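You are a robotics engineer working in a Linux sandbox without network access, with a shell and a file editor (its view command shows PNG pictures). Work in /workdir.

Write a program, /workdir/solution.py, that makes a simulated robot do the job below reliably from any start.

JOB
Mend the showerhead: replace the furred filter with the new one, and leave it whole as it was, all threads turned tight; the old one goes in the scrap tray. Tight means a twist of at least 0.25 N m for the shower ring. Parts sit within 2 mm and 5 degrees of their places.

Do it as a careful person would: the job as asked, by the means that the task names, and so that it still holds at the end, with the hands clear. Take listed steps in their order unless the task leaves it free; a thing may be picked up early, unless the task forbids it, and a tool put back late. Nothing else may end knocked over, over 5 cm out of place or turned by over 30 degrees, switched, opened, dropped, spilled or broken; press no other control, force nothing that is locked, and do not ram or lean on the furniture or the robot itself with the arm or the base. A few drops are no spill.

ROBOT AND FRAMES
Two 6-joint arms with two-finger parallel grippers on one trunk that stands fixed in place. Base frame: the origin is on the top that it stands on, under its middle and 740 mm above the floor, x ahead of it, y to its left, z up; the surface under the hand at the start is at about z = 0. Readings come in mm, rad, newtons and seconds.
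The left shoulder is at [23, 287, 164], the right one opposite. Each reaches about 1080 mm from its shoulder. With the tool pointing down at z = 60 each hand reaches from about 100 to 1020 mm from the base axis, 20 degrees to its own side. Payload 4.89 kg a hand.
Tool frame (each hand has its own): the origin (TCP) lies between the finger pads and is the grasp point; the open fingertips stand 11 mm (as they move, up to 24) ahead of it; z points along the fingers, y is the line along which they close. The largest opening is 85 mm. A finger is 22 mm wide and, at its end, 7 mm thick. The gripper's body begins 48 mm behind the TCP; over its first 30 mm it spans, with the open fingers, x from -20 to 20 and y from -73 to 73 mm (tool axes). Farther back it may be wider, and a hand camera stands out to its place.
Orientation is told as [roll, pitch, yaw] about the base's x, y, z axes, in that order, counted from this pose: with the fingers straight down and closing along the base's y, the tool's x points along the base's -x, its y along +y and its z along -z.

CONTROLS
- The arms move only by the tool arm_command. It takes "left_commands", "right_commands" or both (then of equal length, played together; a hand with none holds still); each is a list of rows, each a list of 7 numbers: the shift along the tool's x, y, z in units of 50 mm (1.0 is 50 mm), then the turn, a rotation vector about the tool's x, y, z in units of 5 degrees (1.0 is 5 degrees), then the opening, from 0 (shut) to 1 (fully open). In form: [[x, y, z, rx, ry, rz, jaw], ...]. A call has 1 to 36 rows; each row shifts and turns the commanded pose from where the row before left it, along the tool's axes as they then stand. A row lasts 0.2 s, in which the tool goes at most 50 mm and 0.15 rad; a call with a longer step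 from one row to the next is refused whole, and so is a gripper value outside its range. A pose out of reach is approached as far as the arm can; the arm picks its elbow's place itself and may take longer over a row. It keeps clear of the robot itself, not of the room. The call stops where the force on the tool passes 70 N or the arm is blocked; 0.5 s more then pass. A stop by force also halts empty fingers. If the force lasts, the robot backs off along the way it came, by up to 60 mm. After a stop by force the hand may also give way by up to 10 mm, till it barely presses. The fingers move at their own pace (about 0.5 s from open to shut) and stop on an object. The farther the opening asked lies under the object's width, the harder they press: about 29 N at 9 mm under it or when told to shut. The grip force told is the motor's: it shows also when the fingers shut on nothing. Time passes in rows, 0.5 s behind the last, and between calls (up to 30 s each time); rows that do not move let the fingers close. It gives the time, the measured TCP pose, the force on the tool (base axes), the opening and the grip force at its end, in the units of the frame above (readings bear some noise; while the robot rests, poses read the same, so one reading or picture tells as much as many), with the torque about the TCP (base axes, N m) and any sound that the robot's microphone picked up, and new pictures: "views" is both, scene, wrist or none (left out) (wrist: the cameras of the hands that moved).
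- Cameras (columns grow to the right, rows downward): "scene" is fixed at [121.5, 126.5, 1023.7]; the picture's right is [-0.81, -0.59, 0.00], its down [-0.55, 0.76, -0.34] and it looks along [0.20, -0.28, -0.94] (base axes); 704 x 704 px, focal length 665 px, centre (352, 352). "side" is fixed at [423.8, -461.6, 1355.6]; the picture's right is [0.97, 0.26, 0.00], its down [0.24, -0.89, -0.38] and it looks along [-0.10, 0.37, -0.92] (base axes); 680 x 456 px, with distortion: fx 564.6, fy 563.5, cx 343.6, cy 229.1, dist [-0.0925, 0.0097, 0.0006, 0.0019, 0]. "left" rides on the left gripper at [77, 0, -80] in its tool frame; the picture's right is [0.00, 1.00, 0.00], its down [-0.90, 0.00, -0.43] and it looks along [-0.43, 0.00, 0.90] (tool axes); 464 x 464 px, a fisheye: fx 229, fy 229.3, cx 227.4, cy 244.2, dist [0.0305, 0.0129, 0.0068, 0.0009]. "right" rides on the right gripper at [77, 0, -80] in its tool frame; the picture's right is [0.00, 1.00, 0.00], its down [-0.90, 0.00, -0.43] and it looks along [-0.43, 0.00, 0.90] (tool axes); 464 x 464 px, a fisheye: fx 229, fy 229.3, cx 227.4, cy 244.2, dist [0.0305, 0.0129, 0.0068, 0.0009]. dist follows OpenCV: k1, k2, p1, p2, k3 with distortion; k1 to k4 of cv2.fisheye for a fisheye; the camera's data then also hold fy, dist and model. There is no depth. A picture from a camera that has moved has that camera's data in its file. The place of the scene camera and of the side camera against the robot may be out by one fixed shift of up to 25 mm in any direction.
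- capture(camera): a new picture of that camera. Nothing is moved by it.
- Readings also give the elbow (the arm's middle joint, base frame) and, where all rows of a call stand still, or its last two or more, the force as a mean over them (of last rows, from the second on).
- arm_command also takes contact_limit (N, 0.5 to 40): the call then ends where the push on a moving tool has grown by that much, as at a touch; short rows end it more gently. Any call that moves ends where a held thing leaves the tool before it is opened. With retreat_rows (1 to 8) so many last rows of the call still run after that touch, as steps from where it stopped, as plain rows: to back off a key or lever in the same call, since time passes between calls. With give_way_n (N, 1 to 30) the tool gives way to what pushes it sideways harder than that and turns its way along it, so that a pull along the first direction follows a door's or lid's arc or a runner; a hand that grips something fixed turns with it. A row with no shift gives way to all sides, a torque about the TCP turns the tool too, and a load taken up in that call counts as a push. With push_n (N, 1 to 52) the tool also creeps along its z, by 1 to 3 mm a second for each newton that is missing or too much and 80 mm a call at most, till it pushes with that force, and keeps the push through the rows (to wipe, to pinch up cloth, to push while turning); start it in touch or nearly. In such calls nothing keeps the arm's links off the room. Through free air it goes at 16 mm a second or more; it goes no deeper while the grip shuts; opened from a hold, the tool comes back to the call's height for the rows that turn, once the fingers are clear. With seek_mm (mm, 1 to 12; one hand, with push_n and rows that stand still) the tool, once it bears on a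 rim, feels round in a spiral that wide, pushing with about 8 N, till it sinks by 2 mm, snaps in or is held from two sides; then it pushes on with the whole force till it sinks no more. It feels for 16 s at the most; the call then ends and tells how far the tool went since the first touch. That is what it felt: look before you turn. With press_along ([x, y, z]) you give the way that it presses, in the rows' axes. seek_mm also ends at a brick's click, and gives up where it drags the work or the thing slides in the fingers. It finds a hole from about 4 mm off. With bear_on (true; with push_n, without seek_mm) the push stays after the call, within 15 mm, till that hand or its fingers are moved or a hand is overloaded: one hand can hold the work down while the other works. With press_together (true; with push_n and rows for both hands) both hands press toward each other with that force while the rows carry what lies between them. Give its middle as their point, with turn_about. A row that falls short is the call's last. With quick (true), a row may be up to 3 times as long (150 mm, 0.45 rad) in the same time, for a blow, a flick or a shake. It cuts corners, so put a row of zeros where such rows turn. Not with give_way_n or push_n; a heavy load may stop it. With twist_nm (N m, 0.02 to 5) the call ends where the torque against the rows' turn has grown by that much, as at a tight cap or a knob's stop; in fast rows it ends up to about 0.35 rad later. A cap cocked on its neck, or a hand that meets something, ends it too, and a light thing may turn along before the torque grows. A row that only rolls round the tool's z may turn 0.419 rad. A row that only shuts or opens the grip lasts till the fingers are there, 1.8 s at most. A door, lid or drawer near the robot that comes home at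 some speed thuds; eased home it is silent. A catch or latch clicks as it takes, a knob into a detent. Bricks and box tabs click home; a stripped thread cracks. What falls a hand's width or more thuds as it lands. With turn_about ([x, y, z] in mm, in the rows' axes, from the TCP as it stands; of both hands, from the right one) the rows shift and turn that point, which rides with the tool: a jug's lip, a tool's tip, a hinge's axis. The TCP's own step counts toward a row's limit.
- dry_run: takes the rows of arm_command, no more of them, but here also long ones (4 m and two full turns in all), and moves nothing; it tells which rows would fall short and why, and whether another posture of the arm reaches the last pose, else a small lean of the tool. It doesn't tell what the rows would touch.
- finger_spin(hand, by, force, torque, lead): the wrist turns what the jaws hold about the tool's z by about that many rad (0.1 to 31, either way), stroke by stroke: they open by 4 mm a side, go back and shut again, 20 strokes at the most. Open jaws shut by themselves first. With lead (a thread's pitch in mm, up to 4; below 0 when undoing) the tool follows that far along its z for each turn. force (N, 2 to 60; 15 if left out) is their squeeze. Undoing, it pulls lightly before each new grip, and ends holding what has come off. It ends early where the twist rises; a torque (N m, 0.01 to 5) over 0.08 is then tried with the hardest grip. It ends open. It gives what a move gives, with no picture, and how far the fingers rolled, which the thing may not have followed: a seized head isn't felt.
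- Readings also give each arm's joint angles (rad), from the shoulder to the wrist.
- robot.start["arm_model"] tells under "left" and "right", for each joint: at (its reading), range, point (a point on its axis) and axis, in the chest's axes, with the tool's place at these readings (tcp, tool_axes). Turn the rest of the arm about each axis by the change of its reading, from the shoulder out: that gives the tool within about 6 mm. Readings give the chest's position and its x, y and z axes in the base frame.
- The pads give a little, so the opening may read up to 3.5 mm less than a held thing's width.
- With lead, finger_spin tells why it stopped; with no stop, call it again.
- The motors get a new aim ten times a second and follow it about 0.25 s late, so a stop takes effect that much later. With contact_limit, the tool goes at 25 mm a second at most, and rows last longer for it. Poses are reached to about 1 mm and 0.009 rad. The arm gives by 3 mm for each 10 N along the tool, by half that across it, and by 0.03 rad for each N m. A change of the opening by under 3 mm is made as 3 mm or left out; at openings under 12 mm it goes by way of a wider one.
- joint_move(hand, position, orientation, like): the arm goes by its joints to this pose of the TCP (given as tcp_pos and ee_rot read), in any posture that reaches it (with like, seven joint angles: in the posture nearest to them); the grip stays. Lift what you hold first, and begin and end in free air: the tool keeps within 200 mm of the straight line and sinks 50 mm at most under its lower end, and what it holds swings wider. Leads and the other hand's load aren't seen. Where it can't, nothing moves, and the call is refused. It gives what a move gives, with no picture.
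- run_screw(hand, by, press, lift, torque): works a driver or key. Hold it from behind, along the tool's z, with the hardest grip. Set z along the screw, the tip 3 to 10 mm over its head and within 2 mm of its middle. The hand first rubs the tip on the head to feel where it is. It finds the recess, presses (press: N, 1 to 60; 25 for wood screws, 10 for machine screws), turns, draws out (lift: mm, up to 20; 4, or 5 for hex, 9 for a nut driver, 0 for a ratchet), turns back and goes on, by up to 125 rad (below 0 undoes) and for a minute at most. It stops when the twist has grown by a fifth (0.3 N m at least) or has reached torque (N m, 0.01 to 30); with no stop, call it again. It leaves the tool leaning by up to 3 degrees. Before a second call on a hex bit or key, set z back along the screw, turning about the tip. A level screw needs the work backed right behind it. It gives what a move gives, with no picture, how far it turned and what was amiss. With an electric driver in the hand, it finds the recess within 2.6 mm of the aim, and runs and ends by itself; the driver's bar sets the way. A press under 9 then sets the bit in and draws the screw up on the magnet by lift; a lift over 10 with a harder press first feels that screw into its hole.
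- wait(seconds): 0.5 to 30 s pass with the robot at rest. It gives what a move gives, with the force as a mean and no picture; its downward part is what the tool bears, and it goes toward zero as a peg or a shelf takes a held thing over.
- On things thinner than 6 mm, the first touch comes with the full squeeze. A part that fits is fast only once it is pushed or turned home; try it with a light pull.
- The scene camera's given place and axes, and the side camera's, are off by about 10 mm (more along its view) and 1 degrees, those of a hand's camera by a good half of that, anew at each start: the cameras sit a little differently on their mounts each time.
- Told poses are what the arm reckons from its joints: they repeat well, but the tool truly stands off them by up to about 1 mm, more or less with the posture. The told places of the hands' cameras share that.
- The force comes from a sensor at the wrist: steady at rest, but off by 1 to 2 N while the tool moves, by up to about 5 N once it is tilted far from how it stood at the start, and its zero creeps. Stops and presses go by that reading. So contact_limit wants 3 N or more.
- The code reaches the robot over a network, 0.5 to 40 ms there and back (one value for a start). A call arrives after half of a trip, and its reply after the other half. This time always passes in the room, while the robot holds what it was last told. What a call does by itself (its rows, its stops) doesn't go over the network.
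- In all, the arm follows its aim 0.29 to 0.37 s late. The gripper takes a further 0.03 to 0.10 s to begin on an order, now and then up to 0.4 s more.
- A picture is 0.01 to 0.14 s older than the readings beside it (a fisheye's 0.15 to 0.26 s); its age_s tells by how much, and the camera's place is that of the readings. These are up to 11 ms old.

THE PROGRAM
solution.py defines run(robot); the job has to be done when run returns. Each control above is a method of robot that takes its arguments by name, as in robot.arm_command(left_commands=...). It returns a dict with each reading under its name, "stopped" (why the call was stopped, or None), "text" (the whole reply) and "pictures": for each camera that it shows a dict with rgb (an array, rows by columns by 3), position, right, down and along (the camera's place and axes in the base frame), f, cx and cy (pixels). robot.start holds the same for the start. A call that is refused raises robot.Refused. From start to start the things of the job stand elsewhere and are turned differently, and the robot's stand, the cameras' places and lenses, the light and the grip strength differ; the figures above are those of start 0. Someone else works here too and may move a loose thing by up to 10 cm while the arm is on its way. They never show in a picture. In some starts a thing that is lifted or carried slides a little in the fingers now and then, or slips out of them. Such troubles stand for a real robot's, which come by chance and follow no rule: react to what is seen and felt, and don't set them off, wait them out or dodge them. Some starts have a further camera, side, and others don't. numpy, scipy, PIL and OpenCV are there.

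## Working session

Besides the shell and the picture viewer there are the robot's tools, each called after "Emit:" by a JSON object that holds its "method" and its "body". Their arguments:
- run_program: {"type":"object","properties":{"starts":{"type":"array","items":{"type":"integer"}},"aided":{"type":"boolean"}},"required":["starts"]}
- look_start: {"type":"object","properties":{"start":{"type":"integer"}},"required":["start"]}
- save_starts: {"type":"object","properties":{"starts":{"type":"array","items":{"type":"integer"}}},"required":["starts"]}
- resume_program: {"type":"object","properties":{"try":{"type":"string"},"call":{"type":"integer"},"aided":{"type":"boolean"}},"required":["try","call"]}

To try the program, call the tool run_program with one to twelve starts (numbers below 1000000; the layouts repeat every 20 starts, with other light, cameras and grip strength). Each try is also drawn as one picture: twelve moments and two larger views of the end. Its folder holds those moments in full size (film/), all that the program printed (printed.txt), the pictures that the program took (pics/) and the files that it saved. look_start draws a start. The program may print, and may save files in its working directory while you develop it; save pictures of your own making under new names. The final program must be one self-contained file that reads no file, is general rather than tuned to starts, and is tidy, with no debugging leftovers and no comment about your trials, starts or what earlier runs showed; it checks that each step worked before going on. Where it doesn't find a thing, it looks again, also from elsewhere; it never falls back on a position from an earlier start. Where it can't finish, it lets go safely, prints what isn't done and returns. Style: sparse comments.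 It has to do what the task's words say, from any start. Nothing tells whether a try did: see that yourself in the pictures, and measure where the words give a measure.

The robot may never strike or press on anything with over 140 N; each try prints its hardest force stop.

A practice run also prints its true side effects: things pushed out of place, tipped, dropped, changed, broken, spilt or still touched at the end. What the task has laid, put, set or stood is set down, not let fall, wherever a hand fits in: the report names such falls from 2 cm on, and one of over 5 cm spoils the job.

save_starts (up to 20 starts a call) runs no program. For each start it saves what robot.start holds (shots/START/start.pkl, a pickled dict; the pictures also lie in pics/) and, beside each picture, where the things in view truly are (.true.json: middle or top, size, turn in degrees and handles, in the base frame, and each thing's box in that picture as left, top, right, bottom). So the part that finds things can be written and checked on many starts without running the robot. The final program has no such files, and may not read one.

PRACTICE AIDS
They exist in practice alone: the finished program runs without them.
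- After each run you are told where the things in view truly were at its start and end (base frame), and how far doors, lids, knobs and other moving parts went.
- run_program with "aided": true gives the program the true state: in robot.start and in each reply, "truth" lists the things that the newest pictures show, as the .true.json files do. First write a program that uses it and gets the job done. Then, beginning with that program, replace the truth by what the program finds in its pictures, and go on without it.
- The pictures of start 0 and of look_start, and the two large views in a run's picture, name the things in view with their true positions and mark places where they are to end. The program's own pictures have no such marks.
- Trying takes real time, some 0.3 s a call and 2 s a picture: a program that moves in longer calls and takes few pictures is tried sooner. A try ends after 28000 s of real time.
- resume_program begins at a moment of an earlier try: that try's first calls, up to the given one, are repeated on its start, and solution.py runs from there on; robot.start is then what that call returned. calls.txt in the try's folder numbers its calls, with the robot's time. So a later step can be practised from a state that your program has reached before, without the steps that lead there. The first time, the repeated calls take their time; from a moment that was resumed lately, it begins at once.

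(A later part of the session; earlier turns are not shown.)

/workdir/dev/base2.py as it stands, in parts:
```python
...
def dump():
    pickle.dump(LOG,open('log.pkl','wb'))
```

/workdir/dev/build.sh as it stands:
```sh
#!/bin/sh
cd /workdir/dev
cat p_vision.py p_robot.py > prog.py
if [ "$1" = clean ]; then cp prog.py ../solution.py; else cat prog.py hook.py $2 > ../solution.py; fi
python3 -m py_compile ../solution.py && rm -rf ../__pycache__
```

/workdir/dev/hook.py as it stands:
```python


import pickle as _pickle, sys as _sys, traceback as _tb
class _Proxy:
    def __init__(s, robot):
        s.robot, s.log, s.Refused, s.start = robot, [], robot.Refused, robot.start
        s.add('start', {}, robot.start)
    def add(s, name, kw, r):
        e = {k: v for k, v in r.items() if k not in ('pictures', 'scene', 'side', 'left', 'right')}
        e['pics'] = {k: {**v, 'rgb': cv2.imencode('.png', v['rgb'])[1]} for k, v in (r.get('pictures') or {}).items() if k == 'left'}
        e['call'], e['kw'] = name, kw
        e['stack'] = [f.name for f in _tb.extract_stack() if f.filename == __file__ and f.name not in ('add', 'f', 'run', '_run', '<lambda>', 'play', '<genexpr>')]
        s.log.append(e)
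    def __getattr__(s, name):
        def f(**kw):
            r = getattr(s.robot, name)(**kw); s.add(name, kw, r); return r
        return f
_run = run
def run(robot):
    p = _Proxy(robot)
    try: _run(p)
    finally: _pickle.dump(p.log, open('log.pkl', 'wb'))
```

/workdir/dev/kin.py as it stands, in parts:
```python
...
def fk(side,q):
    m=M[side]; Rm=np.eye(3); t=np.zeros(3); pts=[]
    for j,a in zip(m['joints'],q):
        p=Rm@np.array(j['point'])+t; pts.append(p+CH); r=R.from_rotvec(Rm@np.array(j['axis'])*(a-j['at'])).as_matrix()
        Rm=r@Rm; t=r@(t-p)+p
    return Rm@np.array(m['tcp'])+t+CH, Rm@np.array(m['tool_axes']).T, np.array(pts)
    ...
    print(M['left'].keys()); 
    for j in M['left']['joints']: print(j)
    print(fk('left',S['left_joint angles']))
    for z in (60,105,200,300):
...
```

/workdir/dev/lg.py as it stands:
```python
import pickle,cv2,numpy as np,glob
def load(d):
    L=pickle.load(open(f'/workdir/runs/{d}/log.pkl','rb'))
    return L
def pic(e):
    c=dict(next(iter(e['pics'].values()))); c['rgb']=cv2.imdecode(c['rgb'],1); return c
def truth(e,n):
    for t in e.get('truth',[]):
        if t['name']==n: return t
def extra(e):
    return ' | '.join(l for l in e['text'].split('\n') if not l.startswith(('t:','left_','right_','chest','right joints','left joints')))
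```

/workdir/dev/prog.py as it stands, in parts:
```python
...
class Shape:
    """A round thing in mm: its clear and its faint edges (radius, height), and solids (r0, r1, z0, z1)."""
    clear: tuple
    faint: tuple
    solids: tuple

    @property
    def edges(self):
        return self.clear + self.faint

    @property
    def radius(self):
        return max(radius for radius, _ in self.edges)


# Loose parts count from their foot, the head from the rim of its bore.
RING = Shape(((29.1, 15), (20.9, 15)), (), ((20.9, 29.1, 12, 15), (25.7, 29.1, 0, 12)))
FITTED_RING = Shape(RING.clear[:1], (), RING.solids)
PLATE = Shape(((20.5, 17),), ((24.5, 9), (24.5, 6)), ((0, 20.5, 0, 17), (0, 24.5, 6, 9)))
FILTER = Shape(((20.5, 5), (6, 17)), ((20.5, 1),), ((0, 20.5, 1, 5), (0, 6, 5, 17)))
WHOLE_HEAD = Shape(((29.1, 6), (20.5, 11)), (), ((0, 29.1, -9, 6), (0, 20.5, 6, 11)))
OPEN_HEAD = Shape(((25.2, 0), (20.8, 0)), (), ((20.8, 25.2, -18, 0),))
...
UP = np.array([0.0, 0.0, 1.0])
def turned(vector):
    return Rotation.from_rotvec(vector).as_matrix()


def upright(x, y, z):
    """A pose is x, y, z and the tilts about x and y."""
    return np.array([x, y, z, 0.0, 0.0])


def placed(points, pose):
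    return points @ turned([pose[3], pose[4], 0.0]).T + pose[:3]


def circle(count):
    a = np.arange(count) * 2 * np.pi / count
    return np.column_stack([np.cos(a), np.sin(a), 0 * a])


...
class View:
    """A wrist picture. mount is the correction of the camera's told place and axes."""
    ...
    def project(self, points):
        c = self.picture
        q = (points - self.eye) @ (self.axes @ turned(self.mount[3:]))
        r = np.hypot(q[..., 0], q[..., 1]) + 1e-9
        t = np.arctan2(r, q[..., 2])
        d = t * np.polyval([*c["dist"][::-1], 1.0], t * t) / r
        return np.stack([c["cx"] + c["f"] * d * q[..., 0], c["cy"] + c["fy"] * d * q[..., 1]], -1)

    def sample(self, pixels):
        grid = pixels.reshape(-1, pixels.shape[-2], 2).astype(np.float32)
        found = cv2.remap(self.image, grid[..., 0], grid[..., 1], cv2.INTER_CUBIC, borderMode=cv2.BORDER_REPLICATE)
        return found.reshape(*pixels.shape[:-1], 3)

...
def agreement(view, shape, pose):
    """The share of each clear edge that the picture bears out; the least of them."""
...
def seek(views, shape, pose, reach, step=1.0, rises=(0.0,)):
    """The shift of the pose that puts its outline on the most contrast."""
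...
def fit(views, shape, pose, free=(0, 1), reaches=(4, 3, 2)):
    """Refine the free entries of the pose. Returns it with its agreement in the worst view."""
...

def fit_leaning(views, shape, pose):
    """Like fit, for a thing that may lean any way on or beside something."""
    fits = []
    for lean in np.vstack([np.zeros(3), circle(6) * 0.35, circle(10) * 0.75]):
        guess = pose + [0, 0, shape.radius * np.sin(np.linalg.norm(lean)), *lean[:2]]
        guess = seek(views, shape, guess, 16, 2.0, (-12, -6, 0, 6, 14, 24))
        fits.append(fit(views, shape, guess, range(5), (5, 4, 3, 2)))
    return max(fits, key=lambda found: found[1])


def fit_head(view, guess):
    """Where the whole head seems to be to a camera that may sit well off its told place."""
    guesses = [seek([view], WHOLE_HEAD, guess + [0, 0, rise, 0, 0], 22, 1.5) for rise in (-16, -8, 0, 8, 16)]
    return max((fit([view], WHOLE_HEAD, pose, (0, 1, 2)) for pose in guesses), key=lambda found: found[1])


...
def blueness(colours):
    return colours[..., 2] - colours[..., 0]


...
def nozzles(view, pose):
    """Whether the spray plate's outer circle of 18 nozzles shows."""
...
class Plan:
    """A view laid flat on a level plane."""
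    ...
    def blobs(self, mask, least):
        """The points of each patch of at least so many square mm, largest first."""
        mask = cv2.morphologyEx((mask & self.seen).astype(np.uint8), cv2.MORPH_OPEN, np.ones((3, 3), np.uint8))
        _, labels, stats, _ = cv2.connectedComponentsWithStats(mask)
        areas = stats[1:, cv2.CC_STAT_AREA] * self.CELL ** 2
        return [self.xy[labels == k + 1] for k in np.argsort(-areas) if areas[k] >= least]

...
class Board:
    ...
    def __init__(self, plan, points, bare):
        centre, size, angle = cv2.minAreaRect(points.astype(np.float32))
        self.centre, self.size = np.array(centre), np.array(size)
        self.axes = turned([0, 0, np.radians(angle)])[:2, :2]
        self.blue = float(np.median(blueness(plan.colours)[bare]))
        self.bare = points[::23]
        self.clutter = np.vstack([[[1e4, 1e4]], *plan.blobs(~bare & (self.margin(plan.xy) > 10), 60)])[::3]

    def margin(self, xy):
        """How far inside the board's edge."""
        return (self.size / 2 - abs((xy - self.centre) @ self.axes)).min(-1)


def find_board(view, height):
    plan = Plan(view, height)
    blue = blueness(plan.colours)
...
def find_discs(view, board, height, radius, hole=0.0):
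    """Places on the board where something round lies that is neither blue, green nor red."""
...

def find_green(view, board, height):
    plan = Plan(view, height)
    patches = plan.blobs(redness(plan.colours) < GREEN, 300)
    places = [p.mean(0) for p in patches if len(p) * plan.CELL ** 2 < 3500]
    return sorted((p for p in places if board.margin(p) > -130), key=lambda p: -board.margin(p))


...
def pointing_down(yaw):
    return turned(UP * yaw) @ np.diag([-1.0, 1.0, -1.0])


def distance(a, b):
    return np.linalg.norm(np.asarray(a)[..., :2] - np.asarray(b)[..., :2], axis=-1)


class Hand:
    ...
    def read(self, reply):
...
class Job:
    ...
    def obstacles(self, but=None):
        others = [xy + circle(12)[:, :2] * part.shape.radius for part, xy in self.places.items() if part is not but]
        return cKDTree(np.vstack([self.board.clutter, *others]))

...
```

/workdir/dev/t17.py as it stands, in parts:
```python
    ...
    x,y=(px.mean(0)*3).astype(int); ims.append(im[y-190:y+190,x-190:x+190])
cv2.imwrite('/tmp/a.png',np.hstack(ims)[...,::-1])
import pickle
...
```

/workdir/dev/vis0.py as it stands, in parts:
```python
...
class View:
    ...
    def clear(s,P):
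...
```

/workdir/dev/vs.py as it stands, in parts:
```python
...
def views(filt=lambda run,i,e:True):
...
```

```bash
cd /workdir/dev; python3 - <<'EOF'
s=open('kin.py').read()
s=s.replace("for j,a in zip(m['joints'],q):","for j,a in zip([dict(point=p,axis=x,at=t) for p,x,t in zip(m['point'],m['axis'],m['at'])],q):").replace("    for j in M['left']['joints']: print(j)\n","    print(np.array(M['left']['range']).T)\n")
open('kin.py','w').write(s)
EOF
python3 kin.py
```

```text
dict_keys(['at', 'range', 'point', 'axis', 'slides', 'tcp', 'tool_axes'])
[[-2.97 -1.66  0.    0.03 -1.15 -2.97 -3.05]
 [ 2.97  1.95  0.    2.86  4.76  2.97  3.05]]
(array([540.84, 146.72, 265.1 ]), array([[-1.  ,  0.01, -0.  ],
       [ 0.01,  1.  , -0.  ],
       [ 0.  , -0.  , -1.  ]]), array([[ 59.9 , 420.3 , 163.8 ],
       [ 22.97, 287.34, 163.8 ],
       [ 22.97, 287.34, 163.8 ],
       [108.71, 399.44, 585.6 ],
       [478.72, 296.67, 507.18],
       [444.8 , 174.3 , 507.18],
       [541.06, 147.19, 407.19]]))
z 60   x -> [150, 200, 250, 300, 350, 400, 450, 500, 550]
  300 [341, 377, 394, 403, 408, 411, 413, 415, 416]
  250 [516, 473, 447, 431, 421, 414, 410, 406, 404]
  200 [539, 495, 461, 437, 421, 409, 401, 395, 390]
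  150 [510, 478, 451, 428, 411, 398, 388, 380, 374]
  100 [468, 447, 427, 408, 393, 381, 370, 362, 355]
   50 [425, 411, 397, 383, 370, 359, 349, 341, 334]
    0 [382, 374, 364, 353, 343, 334, 325, 318, 311]
  -50 [342, 337, 330, 322, 314, 306, 299, 292, 286]
 -100 [303, 300, 296, 290, 284, 278, 271, 266, 260]
z 105   x -> [150, 200, 250, 300, 350, 400, 450, 500, 550]
  300 [342, 376, 392, 401, 406, 410, 412, 414, 415]
  250 [521, 481, 455, 438, 426, 419, 413, 409, 406]
  200 [561, 515, 479, 452, 433, 419, 409, 401, 395]
  150 [543, 507, 475, 449, 428, 412, 399, 389, 381]
  100 [505, 479, 454, 432, 413, 397, 384, 373, 364]
   50 [461, 444, 425, 407, 390, 376, 364, 353, 344]
    0 [416, 405, 391, 377, 364, 351, 340, 330, 322]
  -50 [373, 365, 355, 345, 334, 324, 314, 305, 297]
 -100 [331, 326, 319, 311, 302, 294, 285, 277, 270]
z 200   x -> [150, 200, 250, 300, 350, 400, 450, 500, 550]
  300 [345, 376, 390, 398, 404, 407, 410, 412, 413]
  250 [522, 485, 461, 445, 433, 425, 418, 414, 410]
  200 [576, 532, 497, 470, 449, 433, 421, 411, 403]
  150 [575, 538, 503, 474, 451, 431, 416, 403, 393]
  100 [548, 519, 490, 464, 440, 421, 404, 390, 378]
   50 [509, 487, 465, 442, 421, 403, 386, 372, 360]
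    0 [465, 450, 432, 414, 396, 379, 364, 350, 338]
  -50 [420, 409, 395, 381, 366, 351, 337, 325, 313]
 -100 [375, 367, 356, 345, 332, 320, 308, 296, 285]
z 300   x -> [150, 200, 250, 300, 350, 400, 450, 500, 550]
  300 [348, 378, 391, 398, 403, 406, 409, 411, 413]
  250 [517, 483, 461, 446, 435, 427, 421, 416, 412]
  200 [574, 533, 500, 474, 454, 438, 426, 416, 408]
  150 [580, 544, 511, 483, 460, 440, 424, 410, 399]
  100 [560, 532, 503, 477, 453, 432, 414, 399, 386]
   50 [527, 505, 482, 458, 436, 416, 398, 382, 368]
    0 [487, 470, 451, 432, 412, 394, 376, 361, 346]
  -50 [443, 430, 415, 399, 382, 366, 350, 335, 320]
 -100 [397, 388, 376, 363, 348, 333, 319, 305, 291]
```

```bash
cd /workdir/dev
cat > od.py <<'EOF'
"""odd-pose dataset from runs 024"""
import glob,os,pickle,numpy as np,cv2
from lg import *
from scipy.spatial.transform import Rotation
NAMES=('shower ring','spray plate','furred filter','filter')
def view(P,e,mount):
    tool=Rotation.from_euler('xyz',e['left_ee_rot']).as_matrix()@P.pointing_down(0.)
    return P.View(pic(e),np.array(e['left_tcp_pos']),tool,e['left_grip_width'],mount)
def cases(pat='024_start*'):
    out=[]
    for d in sorted(glob.glob('/workdir/runs/'+pat)):
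        r=os.path.basename(d); L=load(r); k=-1
        first=next(e for e in L if e.get('pics') and 'survey' in e['stack'])
        for e in L:
            if not e.get('pics') or 'shots' not in e['stack']: continue
            if 'overview' in e['stack']:
                k+=1; t=truth(e,NAMES[k])
                out.append(dict(run=r,k=k,mount=L[0]['mount'],head=L[0]['head'],first=first,over=e,hov=[],t=t,all={n:truth(e,n) for n in NAMES}))
            else: out[-1]['hov'].append(e)
    return out
if __name__=='__main__':
    C=cases(); pickle.dump(C,open('odd.pkl','wb'))
    for i,c in enumerate(C): print(i,c['run'][9:],NAMES[c['k']],c['t'] and (c['t']['centre'],c['t']['tilt']),len(c['hov']))
EOF
python3 od.py | paste - - | column -t -s$'\t'
cat > od_show.py <<'EOF'
import sys,prog as P
from od import *
C=pickle.load(open('odd.pkl','rb')); rows=[]
for i in map(int,sys.argv[1:]):
    c=C[i]; ims=[]
    for e in c['hov'][:4][1:3]:
        v=view(P,e,c['mount']); x,y=v.project(np.array(c['t']['centre'])).astype(int)
        im=cv2.resize(np.pad(v.picture['rgb'],((80,80),(80,80),(0,0)))[y+25:y+135,x+25:x+135],None,fx=2.2,fy=2.2,interpolation=cv2.INTER_CUBIC)
        cv2.putText(im,f"{i} t{c['t']['tilt']}",(3,15),0,.5,(255,255,0),1); ims.append(im)
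    rows+=ims
rows+=[rows[0]*0]*(-len(rows)%6)
cv2.imwrite('/tmp/a.png',np.vstack([np.hstack(rows[i:i+6]) for i in range(0,len(rows),6)])[...,::-1])
EOF
```

```text
bash: column: command not found
```

```bash
cd /workdir/dev; python3 od.py | paste - - 
```

```text
0 108 shower ring ([327.0, -30.0, 20.0], 180) 4	1 108 spray plate ([167.0, -57.0, 30.0], 147) 4
2 108 furred filter ([240.0, -92.0, 61.0], 0) 0	3 60 shower ring ([272.0, -120.0, 38.0], 47) 4
4 60 spray plate ([375.0, -59.0, 21.0], 180) 4	5 60 furred filter ([240.0, -60.0, 22.0], 140) 4
6 60 filter ([334.0, -110.0, 21.0], 0) 0	7 62 shower ring ([222.0, -111.0, 20.0], 180) 4
8 62 spray plate ([355.0, -132.0, 21.0], 180) 4	9 62 furred filter ([300.0, -80.0, 43.0], 0) 0
10 62 filter ([254.0, -75.0, 32.0], 46) 4	11 63 shower ring ([240.0, -156.0, 20.0], 180) 4
12 63 spray plate ([346.0, -66.0, 31.0], 37) 4	13 63 furred filter ([235.0, -60.0, 22.0], 140) 4
14 63 filter ([343.0, -128.0, 22.0], 140) 4	15 65 shower ring ([366.0, -130.0, 20.0], 180) 4
16 65 spray plate ([203.0, -197.0, 29.0], 28) 4	17 65 furred filter ([313.0, -76.0, 61.0], 0) 0
18 66 shower ring ([338.0, -64.0, 40.0], 56) 4	19 66 spray plate ([216.0, -69.0, 21.0], 180) 4
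20 66 furred filter ([358.0, -104.0, 22.0], 140) 4	21 66 filter ([231.0, -110.0, 22.0], 140) 4
22 69 shower ring ([475.0, 34.0, 20.0], 180) 4	23 69 spray plate ([240.0, -89.0, 25.0], 168) 4
24 69 furred filter ([289.0, -25.0, 61.0], 0) 0	25 69 filter ([320.0, -69.0, 33.0], 54) 4
26 70 shower ring ([298.0, -83.0, 57.0], 20) 4	27 73 shower ring ([237.0, -170.0, 22.0], 174) 4
28 73 spray plate ([219.0, -58.0, 21.0], 180) 4	29 73 furred filter ([360.0, -143.0, 22.0], 140) 4
30 73 filter ([347.0, -64.0, 21.0], 0) 0	31 75 shower ring ([251.0, -58.0, 33.0], 32) 4
32 75 spray plate ([303.0, -78.0, 60.0], 18) 4	33 83 shower ring ([413.0, -38.0, 20.0], 0) 0
34 83 spray plate ([365.0, -48.0, 24.0], 171) 4	35 83 furred filter ([249.0, -145.0, 22.0], 140) 4
36 83 filter ([258.0, -61.0, 31.0], 44) 4	37 98 shower ring ([267.0, -8.0, 40.0], 59) 4
38 98 spray plate ([337.0, -60.0, 31.0], 37) 4	39 98 furred filter ([286.0, -72.0, 33.0], 52) 4
40 98 filter ([351.0, 19.0, 21.0], 0) 0	
```

```bash
cd /workdir/dev; python3 od_show.py 0 7 27 3 18 26 4 19 12 5 14 10
```

```text
(no output)
```

View /tmp/a.png

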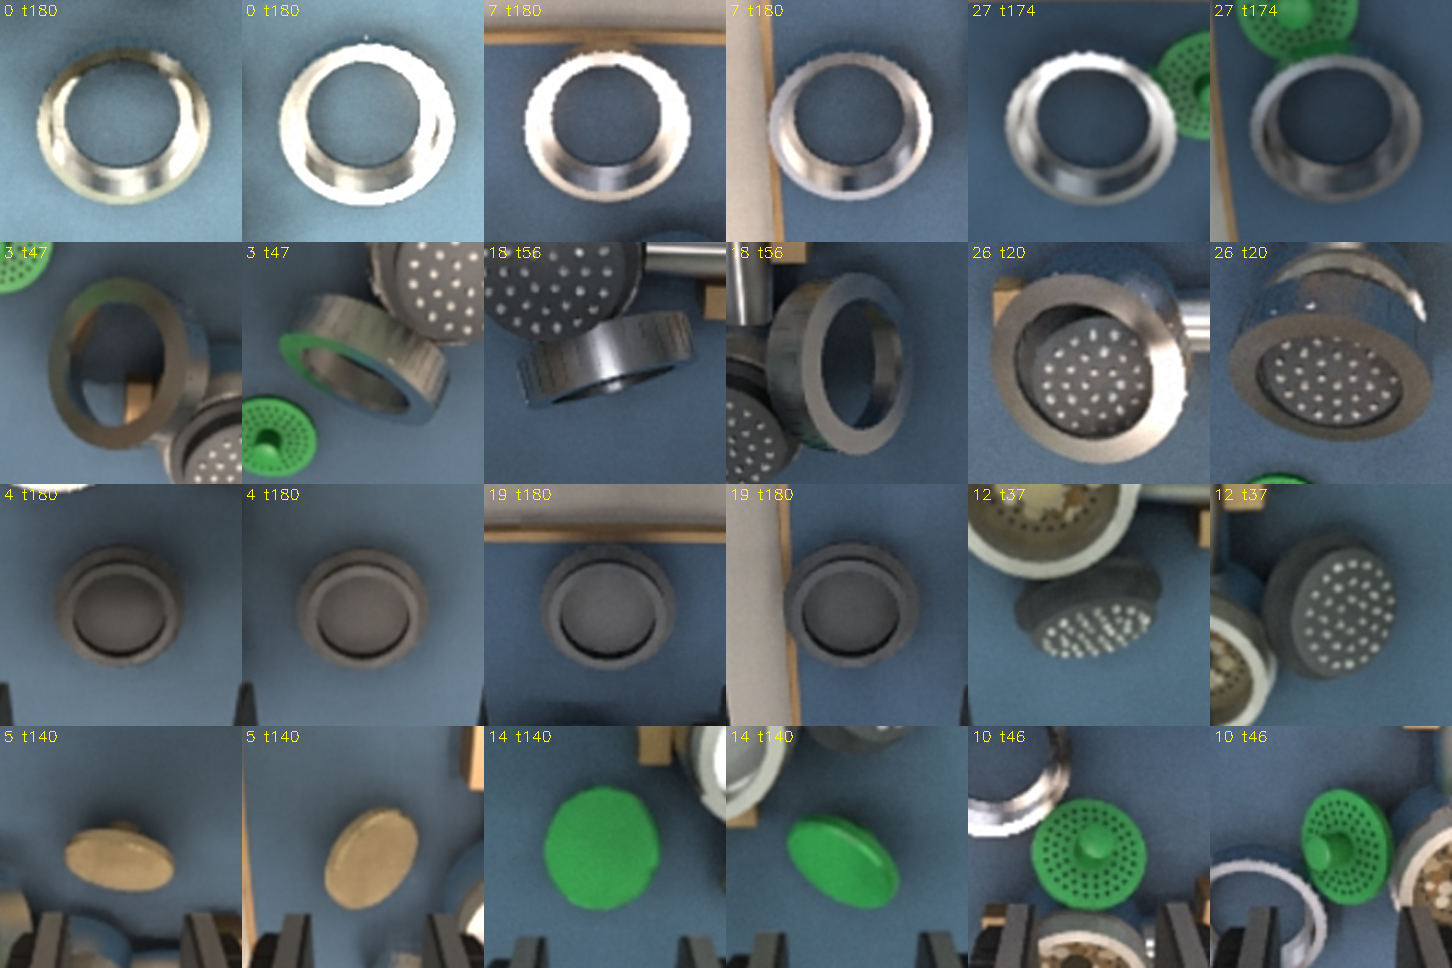

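```bash
cd /workdir/dev; ./build.sh; cat > t21.py <<'EOF'
import prog as P
from od import *
from scipy.ndimage import maximum_filter
C=pickle.load(open('odd.pkl','rb'))
def prof(ids,shape):
    rs=np.arange(12,32,0.2); hs=np.arange(-2,21,0.5); S=np.zeros((len(rs),len(hs)))
    for i in ids:
        c=C[i]; vs=[view(P,e,c['mount']) for e in c['hov']]; fl=c['head'][2]-40
        pose,q=P.fit(vs,shape,P.seek(vs,shape,P.upright(*c['t']['centre'][:2],fl),4),(0,1,2)); print(i,pose.round(1),round(fl,1),c['t']['centre'],round(q,2))
        pose[2]=fl
        for v in vs:
            pts=pose[:3]+P.circle(72)[None,None]*rs[:,None,None,None]+P.UP*hs[None,:,None,None]
            a=v.project(pts); b=v.project(pts+P.circle(72)*0.1); n=(b-a)/np.linalg.norm(b-a,axis=-1,keepdims=True)
            S+=np.sqrt(np.linalg.norm(v.sample(a+n*.5)-v.sample(a-n*.5),axis=-1)).mean(-1)
    pk=np.argwhere(S==maximum_filter(S,(7,5)))
    for a,b in sorted(pk,key=lambda p:-S[tuple(p)])[:6]: print('  r',rs[a].round(1),'h',hs[b],(S[a,b]/len(ids)/4).round(2))
prof([0,7,11,15,22],P.Shape(((29.1,15),),(),()))
prof([4,8,19,28],P.Shape(((17,18),),((24.5,12),),()))
EOF
python3 t21.py
```

```text
0 [327.  -29.6  12.3   0.    0. ] 11.3 [327.0, -30.0, 20.0] 0.67
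7 [ 222.2 -110.9   12.3    0.     0. ] 11.8 [222.0, -111.0, 20.0] 0.83
11 [ 239.7 -156.9   12.6    0.     0. ] 12.0 [240.0, -156.0, 20.0] 0.79
15 [ 365.3 -130.1   12.2    0.     0. ] 11.7 [366.0, -130.0, 20.0] 0.85
22 [475.2  33.7  12.2   0.    0. ] 12.1 [475.0, 34.0, 20.0] 0.94
  r 29.4 h 15.0 1.66
  r 20.8 h 4.0 1.58
  r 28.4 h 9.5 1.15
  r 24.6 h 16.0 1.12
  r 26.4 h 20.5 1.04
  r 26.2 h 1.5 0.94
4 [374.4 -60.1  12.2   0.    0. ] 12.1 [375.0, -59.0, 21.0] 0.9
8 [ 355.2 -132.1   11.8    0.     0. ] 11.8 [355.0, -132.0, 21.0] 0.9
19 [216.2 -68.5  11.5   0.    0. ] 11.6 [216.0, -69.0, 21.0] 0.79
28 [219.2 -58.   11.4   0.    0. ] 11.7 [219.0, -58.0, 21.0] 0.76
  r 18.8 h 13.5 1.27
  r 16.8 h 18.0 1.27
  r 18.0 h 10.5 1.13
  r 20.0 h 11.5 1.08
  r 19.2 h 8.5 1.04
  r 16.0 h 14.5 1.03
```

```bash
cd /workdir/dev
cat > t22.py <<'EOF'
import sys,time,prog as P
from prog import Shape,UP,circle,seek,fit,agreement,upright,placed
from od import *
from multiprocessing import Pool
np.set_printoptions(precision=2,suppress=True,linewidth=200)
C=pickle.load(open('odd.pkl','rb'))
RING_T=Shape(((29.1,15),(20.9,15)),((29.1,0),),P.RING.solids)
RING_D=Shape(((29.1,15),(20.9,4)),((29.1,0),),((20.9,29.1,0,4),(25,29.1,4,15)))
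PLATE_T=P.PLATE
PLATE_D=Shape(((16.8,17),(24.5,11)),((20.3,17),(24.5,8)),((0,24.5,8,11),(0,20.5,0,8),(16.8,20.3,11,17)))
FILTER_D=Shape(((20.5,16),),((20.5,12),(6,0)),((0,20.5,12,16),(0,6,0,12)))
SH=[(RING_T,RING_D),(PLATE_T,PLATE_D),(P.FILTER,FILTER_D),(P.FILTER,FILTER_D)]
LEANS=np.vstack([np.zeros(3),circle(6)*.35,circle(10)*.7,circle(12)*1.05,circle(14)*1.4])
def fits(views,shape,xy,z):
    out=[]
    rims=np.vstack([circle(24)*r+UP*h for r,h in shape.edges])
    for lean in LEANS:
        g=np.r_[0,0,0,lean[:2]]; pts=placed(rims,g); g[:3]=[*(xy-pts.mean(0)[:2]),z-pts[:,2].min()]
        g=seek(views,shape,g,16,2.0,(-12,-6,0,6,12,18))
        p,_=fit(views,shape,g,range(5),(5,4,3,2))
        out.append((np.mean([agreement(v,shape,p) for v in views]),p))
    return sorted(out,key=lambda o:-o[0])
def one(i):
    c=C[i]; t0=time.time(); vs=[view(P,e,c['mount']) for e in c['hov']]; t=c['t']; rng=np.random.default_rng(i)
    xy=np.array(t['centre'][:2])+rng.uniform(-8,8,2); on=P.distance(xy,c['head'])<20
    s=f"{i:2d} {NAMES[c['k']][:6]} t{t['tilt']:3d}"; res=[]
    for f,sh in enumerate(SH[c['k']]):
        o=fits(vs,sh,xy,c['head'][2]-(6 if on else 40)); q,p=o[0]; res.append(o)
        tilt=np.degrees(np.hypot(*p[3:])); cen=placed(UP*8,p)
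        s+=f" | q{q:.2f} t{180-tilt if f else tilt:3.0f} d{np.linalg.norm(cen-t['centre']):4.1f}"
    return s+f" {time.time()-t0:.0f}s",i,res
if __name__=='__main__':
    R={}
    for s,i,res in Pool(2).imap(one,[i for i,c in enumerate(C) if c['hov']]): print(s,flush=True); R[i]=res
    pickle.dump(R,open('t22.pkl','wb'))
EOF
OMP_NUM_THREADS=1 python3 t22.py
```

```text
 0 shower t180 | q0.45 t 13 d 5.2 | q0.80 t179 d 0.5 14s
 1 spray  t147 | q0.61 t 38 d 0.5 | q0.72 t147 d 0.9 15s
 3 shower t 47 | q0.81 t 47 d 0.7 | q0.39 t141 d 9.0 13s
 4 spray  t180 | q0.63 t  0 d 6.4 | q0.53 t171 d 5.0 15s
 5 furred t140 | q0.33 t 24 d11.0 | q0.77 t141 d 1.1 13s
 7 shower t180 | q0.47 t 21 d 3.7 | q0.87 t180 d 0.3 14s
 8 spray  t180 | q0.57 t 19 d 6.5 | q0.84 t180 d 0.2 15s
10 filter t 46 | q0.85 t 46 d 1.0 | q0.85 t134 d11.9 13s
11 shower t180 | q0.44 t 23 d 4.4 | q0.83 t180 d 0.9 13s
12 spray  t 37 | q0.79 t 38 d 1.4 | q0.47 t162 d 6.4 15s
13 furred t140 | q0.30 t 20 d11.4 | q0.85 t141 d 1.2 13s
14 filter t140 | q0.37 t 86 d12.9 | q0.80 t141 d 0.4 13s
15 shower t180 | q0.45 t 22 d 4.8 | q0.86 t179 d 0.8 13s
16 spray  t 28 | q0.76 t 28 d 0.6 | q0.54 t155 d 2.8 15s
18 shower t 56 | q0.78 t 57 d 0.6 | q0.40 t141 d20.1 14s
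19 spray  t180 | q0.56 t 17 d 8.6 | q0.81 t179 d 0.8 15s
20 furred t140 | q0.35 t 83 d15.2 | q0.78 t147 d 2.2 13s
21 filter t140 | q0.44 t 88 d11.4 | q0.85 t140 d 0.7 13s
22 shower t180 | q0.49 t 22 d 3.7 | q0.86 t179 d 0.4 14s
23 spray  t168 | q0.68 t 15 d 1.0 | q0.62 t162 d 2.0 15s
25 filter t 54 | q0.71 t 54 d 0.9 | q0.75 t132 d13.6 13s
26 shower t 20 | q0.88 t 20 d 0.9 | q0.39 t162 d 1.1 14s
27 shower t174 | q0.46 t 16 d 5.6 | q0.85 t175 d 0.7 14s
28 spray  t180 | q0.55 t 11 d 6.6 | q0.51 t167 d 6.3 15s
29 furred t140 | q0.27 t 67 d 9.2 | q0.83 t147 d 1.6 13s
31 shower t 32 | q0.79 t 32 d 1.6 | q0.40 t118 d28.8 14s
32 spray  t 18 | q0.74 t 18 d 0.7 | q0.49 t162 d 1.1 15s
34 spray  t171 | q0.61 t 21 d 7.3 | q0.69 t171 d 0.8 15s
35 furred t140 | q0.31 t 23 d10.7 | q0.78 t147 d 2.1 13s
36 filter t 44 | q0.84 t 44 d 0.8 | q0.84 t136 d11.1 13s
37 shower t 59 | q0.75 t 59 d 0.8 | q0.39 t165 d19.0 14s
38 spray  t 37 | q0.72 t 38 d 2.1 | q0.50 t141 d 4.7 16s
39 furred t 52 | q0.78 t 52 d 1.6 | q0.70 t133 d13.8 14s
```

```bash
cd /workdir/dev; cat > t23.py <<'EOF'
from t22 import *
import t22
LEANS=np.vstack([np.zeros(3),circle(6)*.25,circle(10)*.6,circle(12)*1.0,circle(14)*1.4])
def fits(views,shape,xy,z,step,rises):
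    out=[]
    rims=np.vstack([circle(24)*r+UP*h for r,h in shape.edges])
    for lean in LEANS[:29]:
        g=np.r_[0,0,0,lean[:2]]; pts=placed(rims,g); g[:3]=[*(xy-pts.mean(0)[:2]),z-pts[:,2].min()]
        g=seek(views,shape,g,15,step,rises)
        p,_=fit(views,shape,g,range(5),(5,4,3,2))
        out.append((np.mean([agreement(v,shape,p) for v in views]),p))
    return sorted(out,key=lambda o:-o[0])
S2=Shape(((16.8,17),(24.5,11)),((20.3,17),),PLATE_D.solids)
S3=Shape(((16.8,17),(24.5,11)),(),PLATE_D.solids)
def one(i):
    c=C[i]; t0=time.time(); vs=[view(P,e,c['mount']) for e in c['hov']]; t=c['t']; rng=np.random.default_rng(i)
    xy=np.array(t['centre'][:2])+rng.uniform(-8,8,2); on=P.distance(xy,c['head'])<20
    s=f"{i:2d} {NAMES[c['k']][:6]} t{t['tilt']:3d}"
    for sh,step in ((PLATE_D,1.5),(S2,1.5),(S2,2),(S3,2)):
        q,p=fits(vs,sh,xy,c['head'][2]-(6 if on else 40),step,(-12,-6,0,6,12,18))[0]
        tilt=np.degrees(np.hypot(*p[3:])); cen=placed(UP*8,p)
        s+=f" | q{q:.2f} t{180-tilt:3.0f} d{np.linalg.norm(cen-t['centre']):4.1f}"
    q,p=pickle.load(open('t22.pkl','rb'))[i][0][0]
    return s+f" nozzles {[int(P.nozzles(v,p)) for v in vs]}"
if __name__=='__main__':
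    for s in Pool(2).imap(one,[i for i,c in enumerate(C) if c['hov'] and c['k']==1]): print(s,flush=True)
EOF
OMP_NUM_THREADS=1 python3 t23.py
```

```text
 1 spray  t147 | q0.72 t147 d 0.9 | q0.72 t147 d 0.8 | q0.72 t147 d 0.8 | q0.72 t147 d 0.8 nozzles [0, 0, 0, 0]
 4 spray  t180 | q0.78 t179 d 1.5 | q0.78 t179 d 1.4 | q0.78 t179 d 1.4 | q0.77 t179 d 1.4 nozzles [0, 0, 0, 0]
 8 spray  t180 | q0.84 t180 d 0.2 | q0.84 t180 d 0.2 | q0.53 t170 d 5.3 | q0.85 t180 d 0.3 nozzles [0, 0, 0, 0]
12 spray  t 37 | q0.48 t144 d 2.2 | q0.47 t144 d 2.2 | q0.47 t171 d 6.7 | q0.47 t166 d 7.0 nozzles [1, 0, 1, 1]
16 spray  t 28 | q0.55 t150 d 4.5 | q0.53 t145 d 6.2 | q0.54 t145 d 6.0 | q0.53 t152 d 4.8 nozzles [1, 1, 1, 1]
19 spray  t180 | q0.86 t180 d 0.6 | q0.86 t180 d 0.6 | q0.53 t172 d 2.6 | q0.85 t180 d 0.7 nozzles [0, 0, 0, 0]
23 spray  t168 | q0.73 t167 d 0.6 | q0.59 t164 d 3.1 | q0.59 t164 d 3.1 | q0.74 t168 d 0.6 nozzles [0, 0, 0, 0]
28 spray  t180 | q0.77 t180 d 0.3 | q0.77 t180 d 0.3 | q0.52 t171 d 2.6 | q0.77 t180 d 0.5 nozzles [0, 0, 0, 0]
32 spray  t 18 | q0.49 t162 d 1.1 | q0.49 t166 d 3.5 | q0.46 t144 d 4.8 | q0.51 t146 d 3.1 nozzles [1, 1, 1, 1]
34 spray  t171 | q0.69 t171 d 0.8 | q0.70 t171 d 0.8 | q0.70 t171 d 0.8 | q0.70 t171 d 0.9 nozzles [0, 0, 0, 0]
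38 spray  t 37 | q0.51 t142 d 4.4 | q0.52 t143 d 4.6 | q0.50 t143 d 4.8 | q0.52 t142 d 4.9 nozzles [1, 1, 0, 1]
```

```bash
cd /workdir/dev
python3 - <<'EOF'
s=open('p_vision.py').read()
def rep(a,b):
    global s
    assert s.count(a)==1,a
    s=s.replace(a,b)
rep('''    @property
    def radius(self):
        return max(radius for radius, _ in self.edges)
''','''    @property
    def radius(self):
        return max(radius for radius, _ in self.edges)

    @property
    def height(self):
        return max(height for _, height in self.edges)

    def lowest(self, tilt):
        return min(z * np.cos(tilt) - r * np.sin(tilt) for _, r, *heights in self.solids for z in heights)
''')
rep('''WHOLE_HEAD = Shape''','''OVERTURNED = {
    RING: Shape(((29.1, 15), (20.9, 4)), ((29.1, 0),), ((20.9, 29.1, 0, 4), (25, 29.1, 4, 15))),
    PLATE: Shape(((16.8, 17), (24.5, 11)), ((20.3, 17), (24.5, 8)),
                 ((0, 20.5, 0, 8), (0, 24.5, 8, 11), (16.8, 20.3, 11, 17))),
    FILTER: Shape(((20.5, 16),), ((20.5, 12), (6, 0)), ((0, 20.5, 12, 16), (0, 6, 0, 12))),
}
WHOLE_HEAD = Shape''')
rep('''def circle(count):''','''def tilt_of(pose):
    return np.hypot(*pose[3:])


def turned_over(pose, height):
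    """The same thing's pose, counted from its other face."""
    tilt = max(tilt_of(pose), 1e-6)
    return np.r_[placed(UP * height, pose), pose[3:] * (tilt - np.pi) / tilt]


def circle(count):''')
old=s[s.index('def fit_leaning('):s.index('def fit_head(')]
rep(old,'''def fit_leaning(views, shape, xy, support):
    """Like fit, for a thing that may lean any way. Returns the mean agreement of the views."""
    fits = []
    for lean in np.vstack([np.zeros(3), circle(6) * 0.25, circle(10) * 0.6, circle(12), circle(14) * 1.4]):
        middle = turned(lean) @ UP * shape.height / 2
        guess = np.r_[xy - middle[:2], support - shape.lowest(np.linalg.norm(lean)), lean[:2]]
        guess = seek(views, shape, guess, 15, 1.5, (-12, -6, 0, 6, 12, 18))
        pose, _ = fit(views, shape, guess, range(5), (5, 4, 3, 2))
        fits.append((pose, np.mean([agreement(view, shape, pose) for view in views])))
    return max(fits, key=lambda found: found[1])


''')
rep('''def find_green(''','''def find_strays(view, board, height, known):
    """Places on the board where something lies that isn't among the known obstacles."""
    plan = Plan(view, height)
    stray = (board.blue - blueness(plan.colours) > 0.15) & (board.margin(plan.xy) > 12)
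    stray[stray] = known.query(plan.xy[stray])[0] > 5
    return [patch.mean(0) for patch in plan.blobs(stray, 150)]


def find_green(''')
open('p_vision.py','w').write(s)
EOF
./build.sh; cat > t24.py <<'EOF'
import prog as P
from od import *
from scipy.spatial import cKDTree
np.set_printoptions(precision=0,suppress=True,linewidth=200)
C=pickle.load(open('odd.pkl','rb')); SH=(P.RING,P.PLATE,P.FILTER,P.FILTER)
for i,c in enumerate(C):
    fl=c['head'][2]-40; k=c['k']
    if k==3: continue
    b=P.find_board(view(P,c['first'],c['mount']),fl); f0=np.array(truth(c['first'],'filter')['centre'][:2])
    b.clutter=b.clutter[P.distance(b.clutter,f0)>35]
    places={j:np.array(t['centre'][:2]) for j,t in enumerate(c['all'].values()) if t and j!=k}
    known=cKDTree(np.vstack([b.clutter]+[xy+P.circle(12)[:,:2]*SH[j].radius for j,xy in places.items()]))
    v=view(P,c['over'],c['mount']); t=np.array(c['t']['centre'][:2])
    ok=lambda L:[xy-t for xy in L if min(P.distance(xy,[c['head'][:2],*places.values()]))>25]
    r,h=SH[k].clear[0]
    print(i,NAMES[k][:6],c['t']['tilt'],int(P.distance(t,c['head'])),'discs',*ok(P.find_discs(v,b,fl+h,r,21*(k==0))),'strays',*ok(P.find_strays(v,b,fl+float(__import__('sys').argv[1]),known)))
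EOF
python3 t24.py 0 > /tmp/s0; python3 t24.py 10 | sed 's/.*strays/ | /' > /tmp/s1; paste /tmp/s0 /tmp/s1
```

```text
0 shower 180 91 discs [0. 1.] strays [ 1. -0.]	 |  [-1.  0.]
1 spray  147 85 discs [ 83. 118.] [83. 38.] strays [ 3. 13.]	 |  [ 4. 14.]
2 furred 0 16 discs [  1. -14.] [ 11. 154.] [ 8. 73.] strays	 | 
3 shower 47 48 discs strays [-6. -4.]	 |  [-7. -1.]
4 spray  180 78 discs [-3. -1.] [-78. 117.] [-78.  38.] [ 128. -228.] strays [ 4. -3.]	 |  [ 0. -2.]
5 furred 140 62 discs [ 4. -2.] [ 57. 119.] strays [ 5. -5.]	 |  [ 4. -3.] [37. -4.]
7 shower 180 84 discs [2. 1.] strays [13. -5.]	 |  [12. -2.] [ -9. 303.]
8 spray  180 75 discs [-2.  2.] [-54. 191.] [-50. 112.] strays [ 5. -4.] [-142.  327.]	 |  [ 2. -1.] [-142.  325.]
9 furred 0 0 discs [  8. 143.] [-1. 60.] strays [-87. 275.]	 |  [-87. 272.]
11 shower 180 96 discs [2. 2.] strays [  3. -10.] [-27. 295.]	 |  [ 3. -5.] [-27. 291.]
12 spray  37 47 discs [ 1. -1.] [-41. 125.] [ 159. -187.] strays [11. -1.] [-133.  205.]	 |  [8. 2.] [-133.  201.]
13 furred 140 68 discs [ 0. -2.] [ 63. 120.] strays [ 0. -2.] [-22. 199.] [135. -23.]	 |  [-0. -1.] [-22. 196.]
15 shower 180 83 discs [-2.  3.] strays [ 6. -7.]	 |  [ 2. -3.]
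16 spray  28 151 discs [ 92. 257.] [ 92. 177.] [ 300. -145.] strays [ 14. -19.]	 |  [ 14. -15.]
17 furred 0 14 discs [15. -8.] [-16. 137.] [-16.  56.] strays	 | 
18 shower 56 41 discs strays [7. 5.] [-125.  328.]	 |  [5. 7.] [-125.  325.]
19 spray  180 84 discs [6. 3.] [ 84. 129.] [82. 50.] strays [ 8. -1.] [ -4. 333.]	 |  [8. 1.] [ -4. 331.] [ -4. 206.]
20 furred 140 62 discs [ 7. -5.] [-60. 166.] strays [-145.  368.]	 |  [-145.  365.]
22 shower 180 186 discs [-3. -2.] strays [-1.  2.] [-262.  157.]	 |  [-2.  0.] [-262.  155.]
23 spray  168 83 discs [0. 1.] [ 57. 196.] [ 59. 118.] strays [ 8. -1.] [-27. 279.]	 |  [7. 2.] [-27. 274.]
24 furred 0 12 discs [  8. 136.] [ 8. 55.] strays [-76. 216.]	 |  [-76. 213.]
26 shower 20 3 discs strays [-85. 343.]	 |  [-85. 340.] [-85. 277.]
27 shower 174 109 discs [3. 0.] strays [  4. -11.]	 |  [ 4. -8.]
28 spray  180 84 discs [4. 2.] [76. 38.] [ 85. 119.] [ 286. -250.] strays [ 7. -1.]	 |  [7. 1.]
29 furred 140 86 discs [ 6. -6.] [-63. 204.] strays [ 8. -8.]	 |  [ 4. -3.]
31 shower 32 54 discs [-1. -1.] strays [ 1. -3.]	 |  [ 1. -1.]
32 spray  18 3 discs [ -4. 136.] [ 200. -203.] [ 3. 58.] strays	 | 
33 shower 0 120 discs [-1.  1.] strays [ 7. -1.]	 |  [2. 1.]
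34 spray  171 72 discs [-2.  1.] [-66. 108.] [-69.  30.] strays	 |  [20.  5.]
35 furred 140 83 discs [-0. -3.] [ 49. 207.] strays [-1. -5.]	 |  [-2. -1.]
37 shower 59 39 discs strays [-9. -9.]	 |  [-5. -6.]
38 spray  37 48 discs [ 1. -1.] [-41. 167.] [-37.  89.] [ 164. -197.] strays [10. -7.]	 |  [ 7. -7.]
39 furred 52 43 discs [ 11. 184.] [2. 4.] [ 11. 104.] strays	 | 
```

```bash
cd /workdir/dev; python3 - <<'EOF'
s=open('p_vision.py').read()
def rep(a,b):
    global s
    assert s.count(a)==1,a
    s=s.replace(a,b)
rep("guess = seek(views, shape, guess, 15, 1.5,","guess = seek(views, shape, guess, 18, 1.5,")
rep('''        self.clutter = np.vstack([[[1e4, 1e4]], *plan.blobs(~bare & (self.margin(plan.xy) > 10), 60)])[::3]
''','''        self.clutter = np.vstack([[[1e4, 1e4]], *plan.blobs(self.covered(plan, 0.12), 20)])[::3]
''')
rep('''        return (self.size / 2 - abs((xy - self.centre) @ self.axes)).min(-1)
''','''        return (self.size / 2 - abs((xy - self.centre) @ self.axes)).min(-1)

    def covered(self, plan, contrast):
        return (self.blue - blueness(plan.colours) > contrast) & (self.margin(plan.xy) > 12)
''')
rep('''    stray = (board.blue - blueness(plan.colours) > 0.15) & (board.margin(plan.xy) > 12)
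''','''    stray = board.covered(plan, 0.15)
''')
open('p_vision.py','w').write(s)
EOF
./build.sh; python3 t24.py 0 | sed 's/discs.*strays/ | /' | paste - -; cat > t25.py <<'EOF'
import prog as P
from od import *
C=pickle.load(open('odd.pkl','rb')); ims=[]; seen=set()
for c in C:
    if c['run'] in seen: continue
    seen.add(c['run']); b=P.find_board(view(P,c['first'],c['mount']),c['head'][2]-40)
    im=np.zeros((340,720,3),np.uint8)
    for pts,col in ((b.bare,(120,60,0)),(b.clutter[1:],(255,255,255))):
        for x,y in pts-b.centre: cv2.circle(im,(int(y+360),int(x+170)),1,col,-1)
    ims.append(cv2.resize(im,None,fx=.62,fy=.62,interpolation=cv2.INTER_AREA))
cv2.imwrite('/tmp/a.png',np.vstack([np.hstack(ims[i:i+3]) for i in range(0,12,3)]))
EOF
python3 t25.py
```

```text
0 shower 180 91  |  [ 1. -0.]	1 spray  147 85  |  [ 3. 13.]
2 furred 0 16  | 	3 shower 47 48  |  [-8. -7.]
4 spray  180 78  |  [ 4. -3.]	5 furred 140 62  |  [ 5. -5.]
7 shower 180 84  |  [13. -5.]	8 spray  180 75  |  [ 6. -4.]
9 furred 0 0  | 	11 shower 180 96  |  [  3. -10.]
12 spray  37 47  |  [15. -1.]	13 furred 140 68  |  [ 0. -2.] [135. -23.]
15 shower 180 83  |  [ 6. -7.]	16 spray  28 151  |  [ 14. -19.]
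17 furred 0 14  | 	18 shower 56 41  |  [18. -0.]
19 spray  180 84  |  [ 8. -1.]	20 furred 140 62  | 
22 shower 180 186  |  [-1.  2.]	23 spray  168 83  |  [ 8. -1.]
24 furred 0 12  | 	26 shower 20 3  | 
27 shower 174 109  |  [  4. -11.]	28 spray  180 84  |  [ 7. -1.]
29 furred 140 86  |  [ 8. -8.]	31 shower 32 54  |  [-7. -2.]
32 spray  18 3  | 	33 shower 0 120  |  [ 7. -1.]
34 spray  171 72  | 	35 furred 140 83  |  [-1. -5.]
37 shower 59 39  |  [-12.  -6.]	38 spray  37 48  |  [12. -9.]
39 furred 52 43  |  [-3. -7.]	
```

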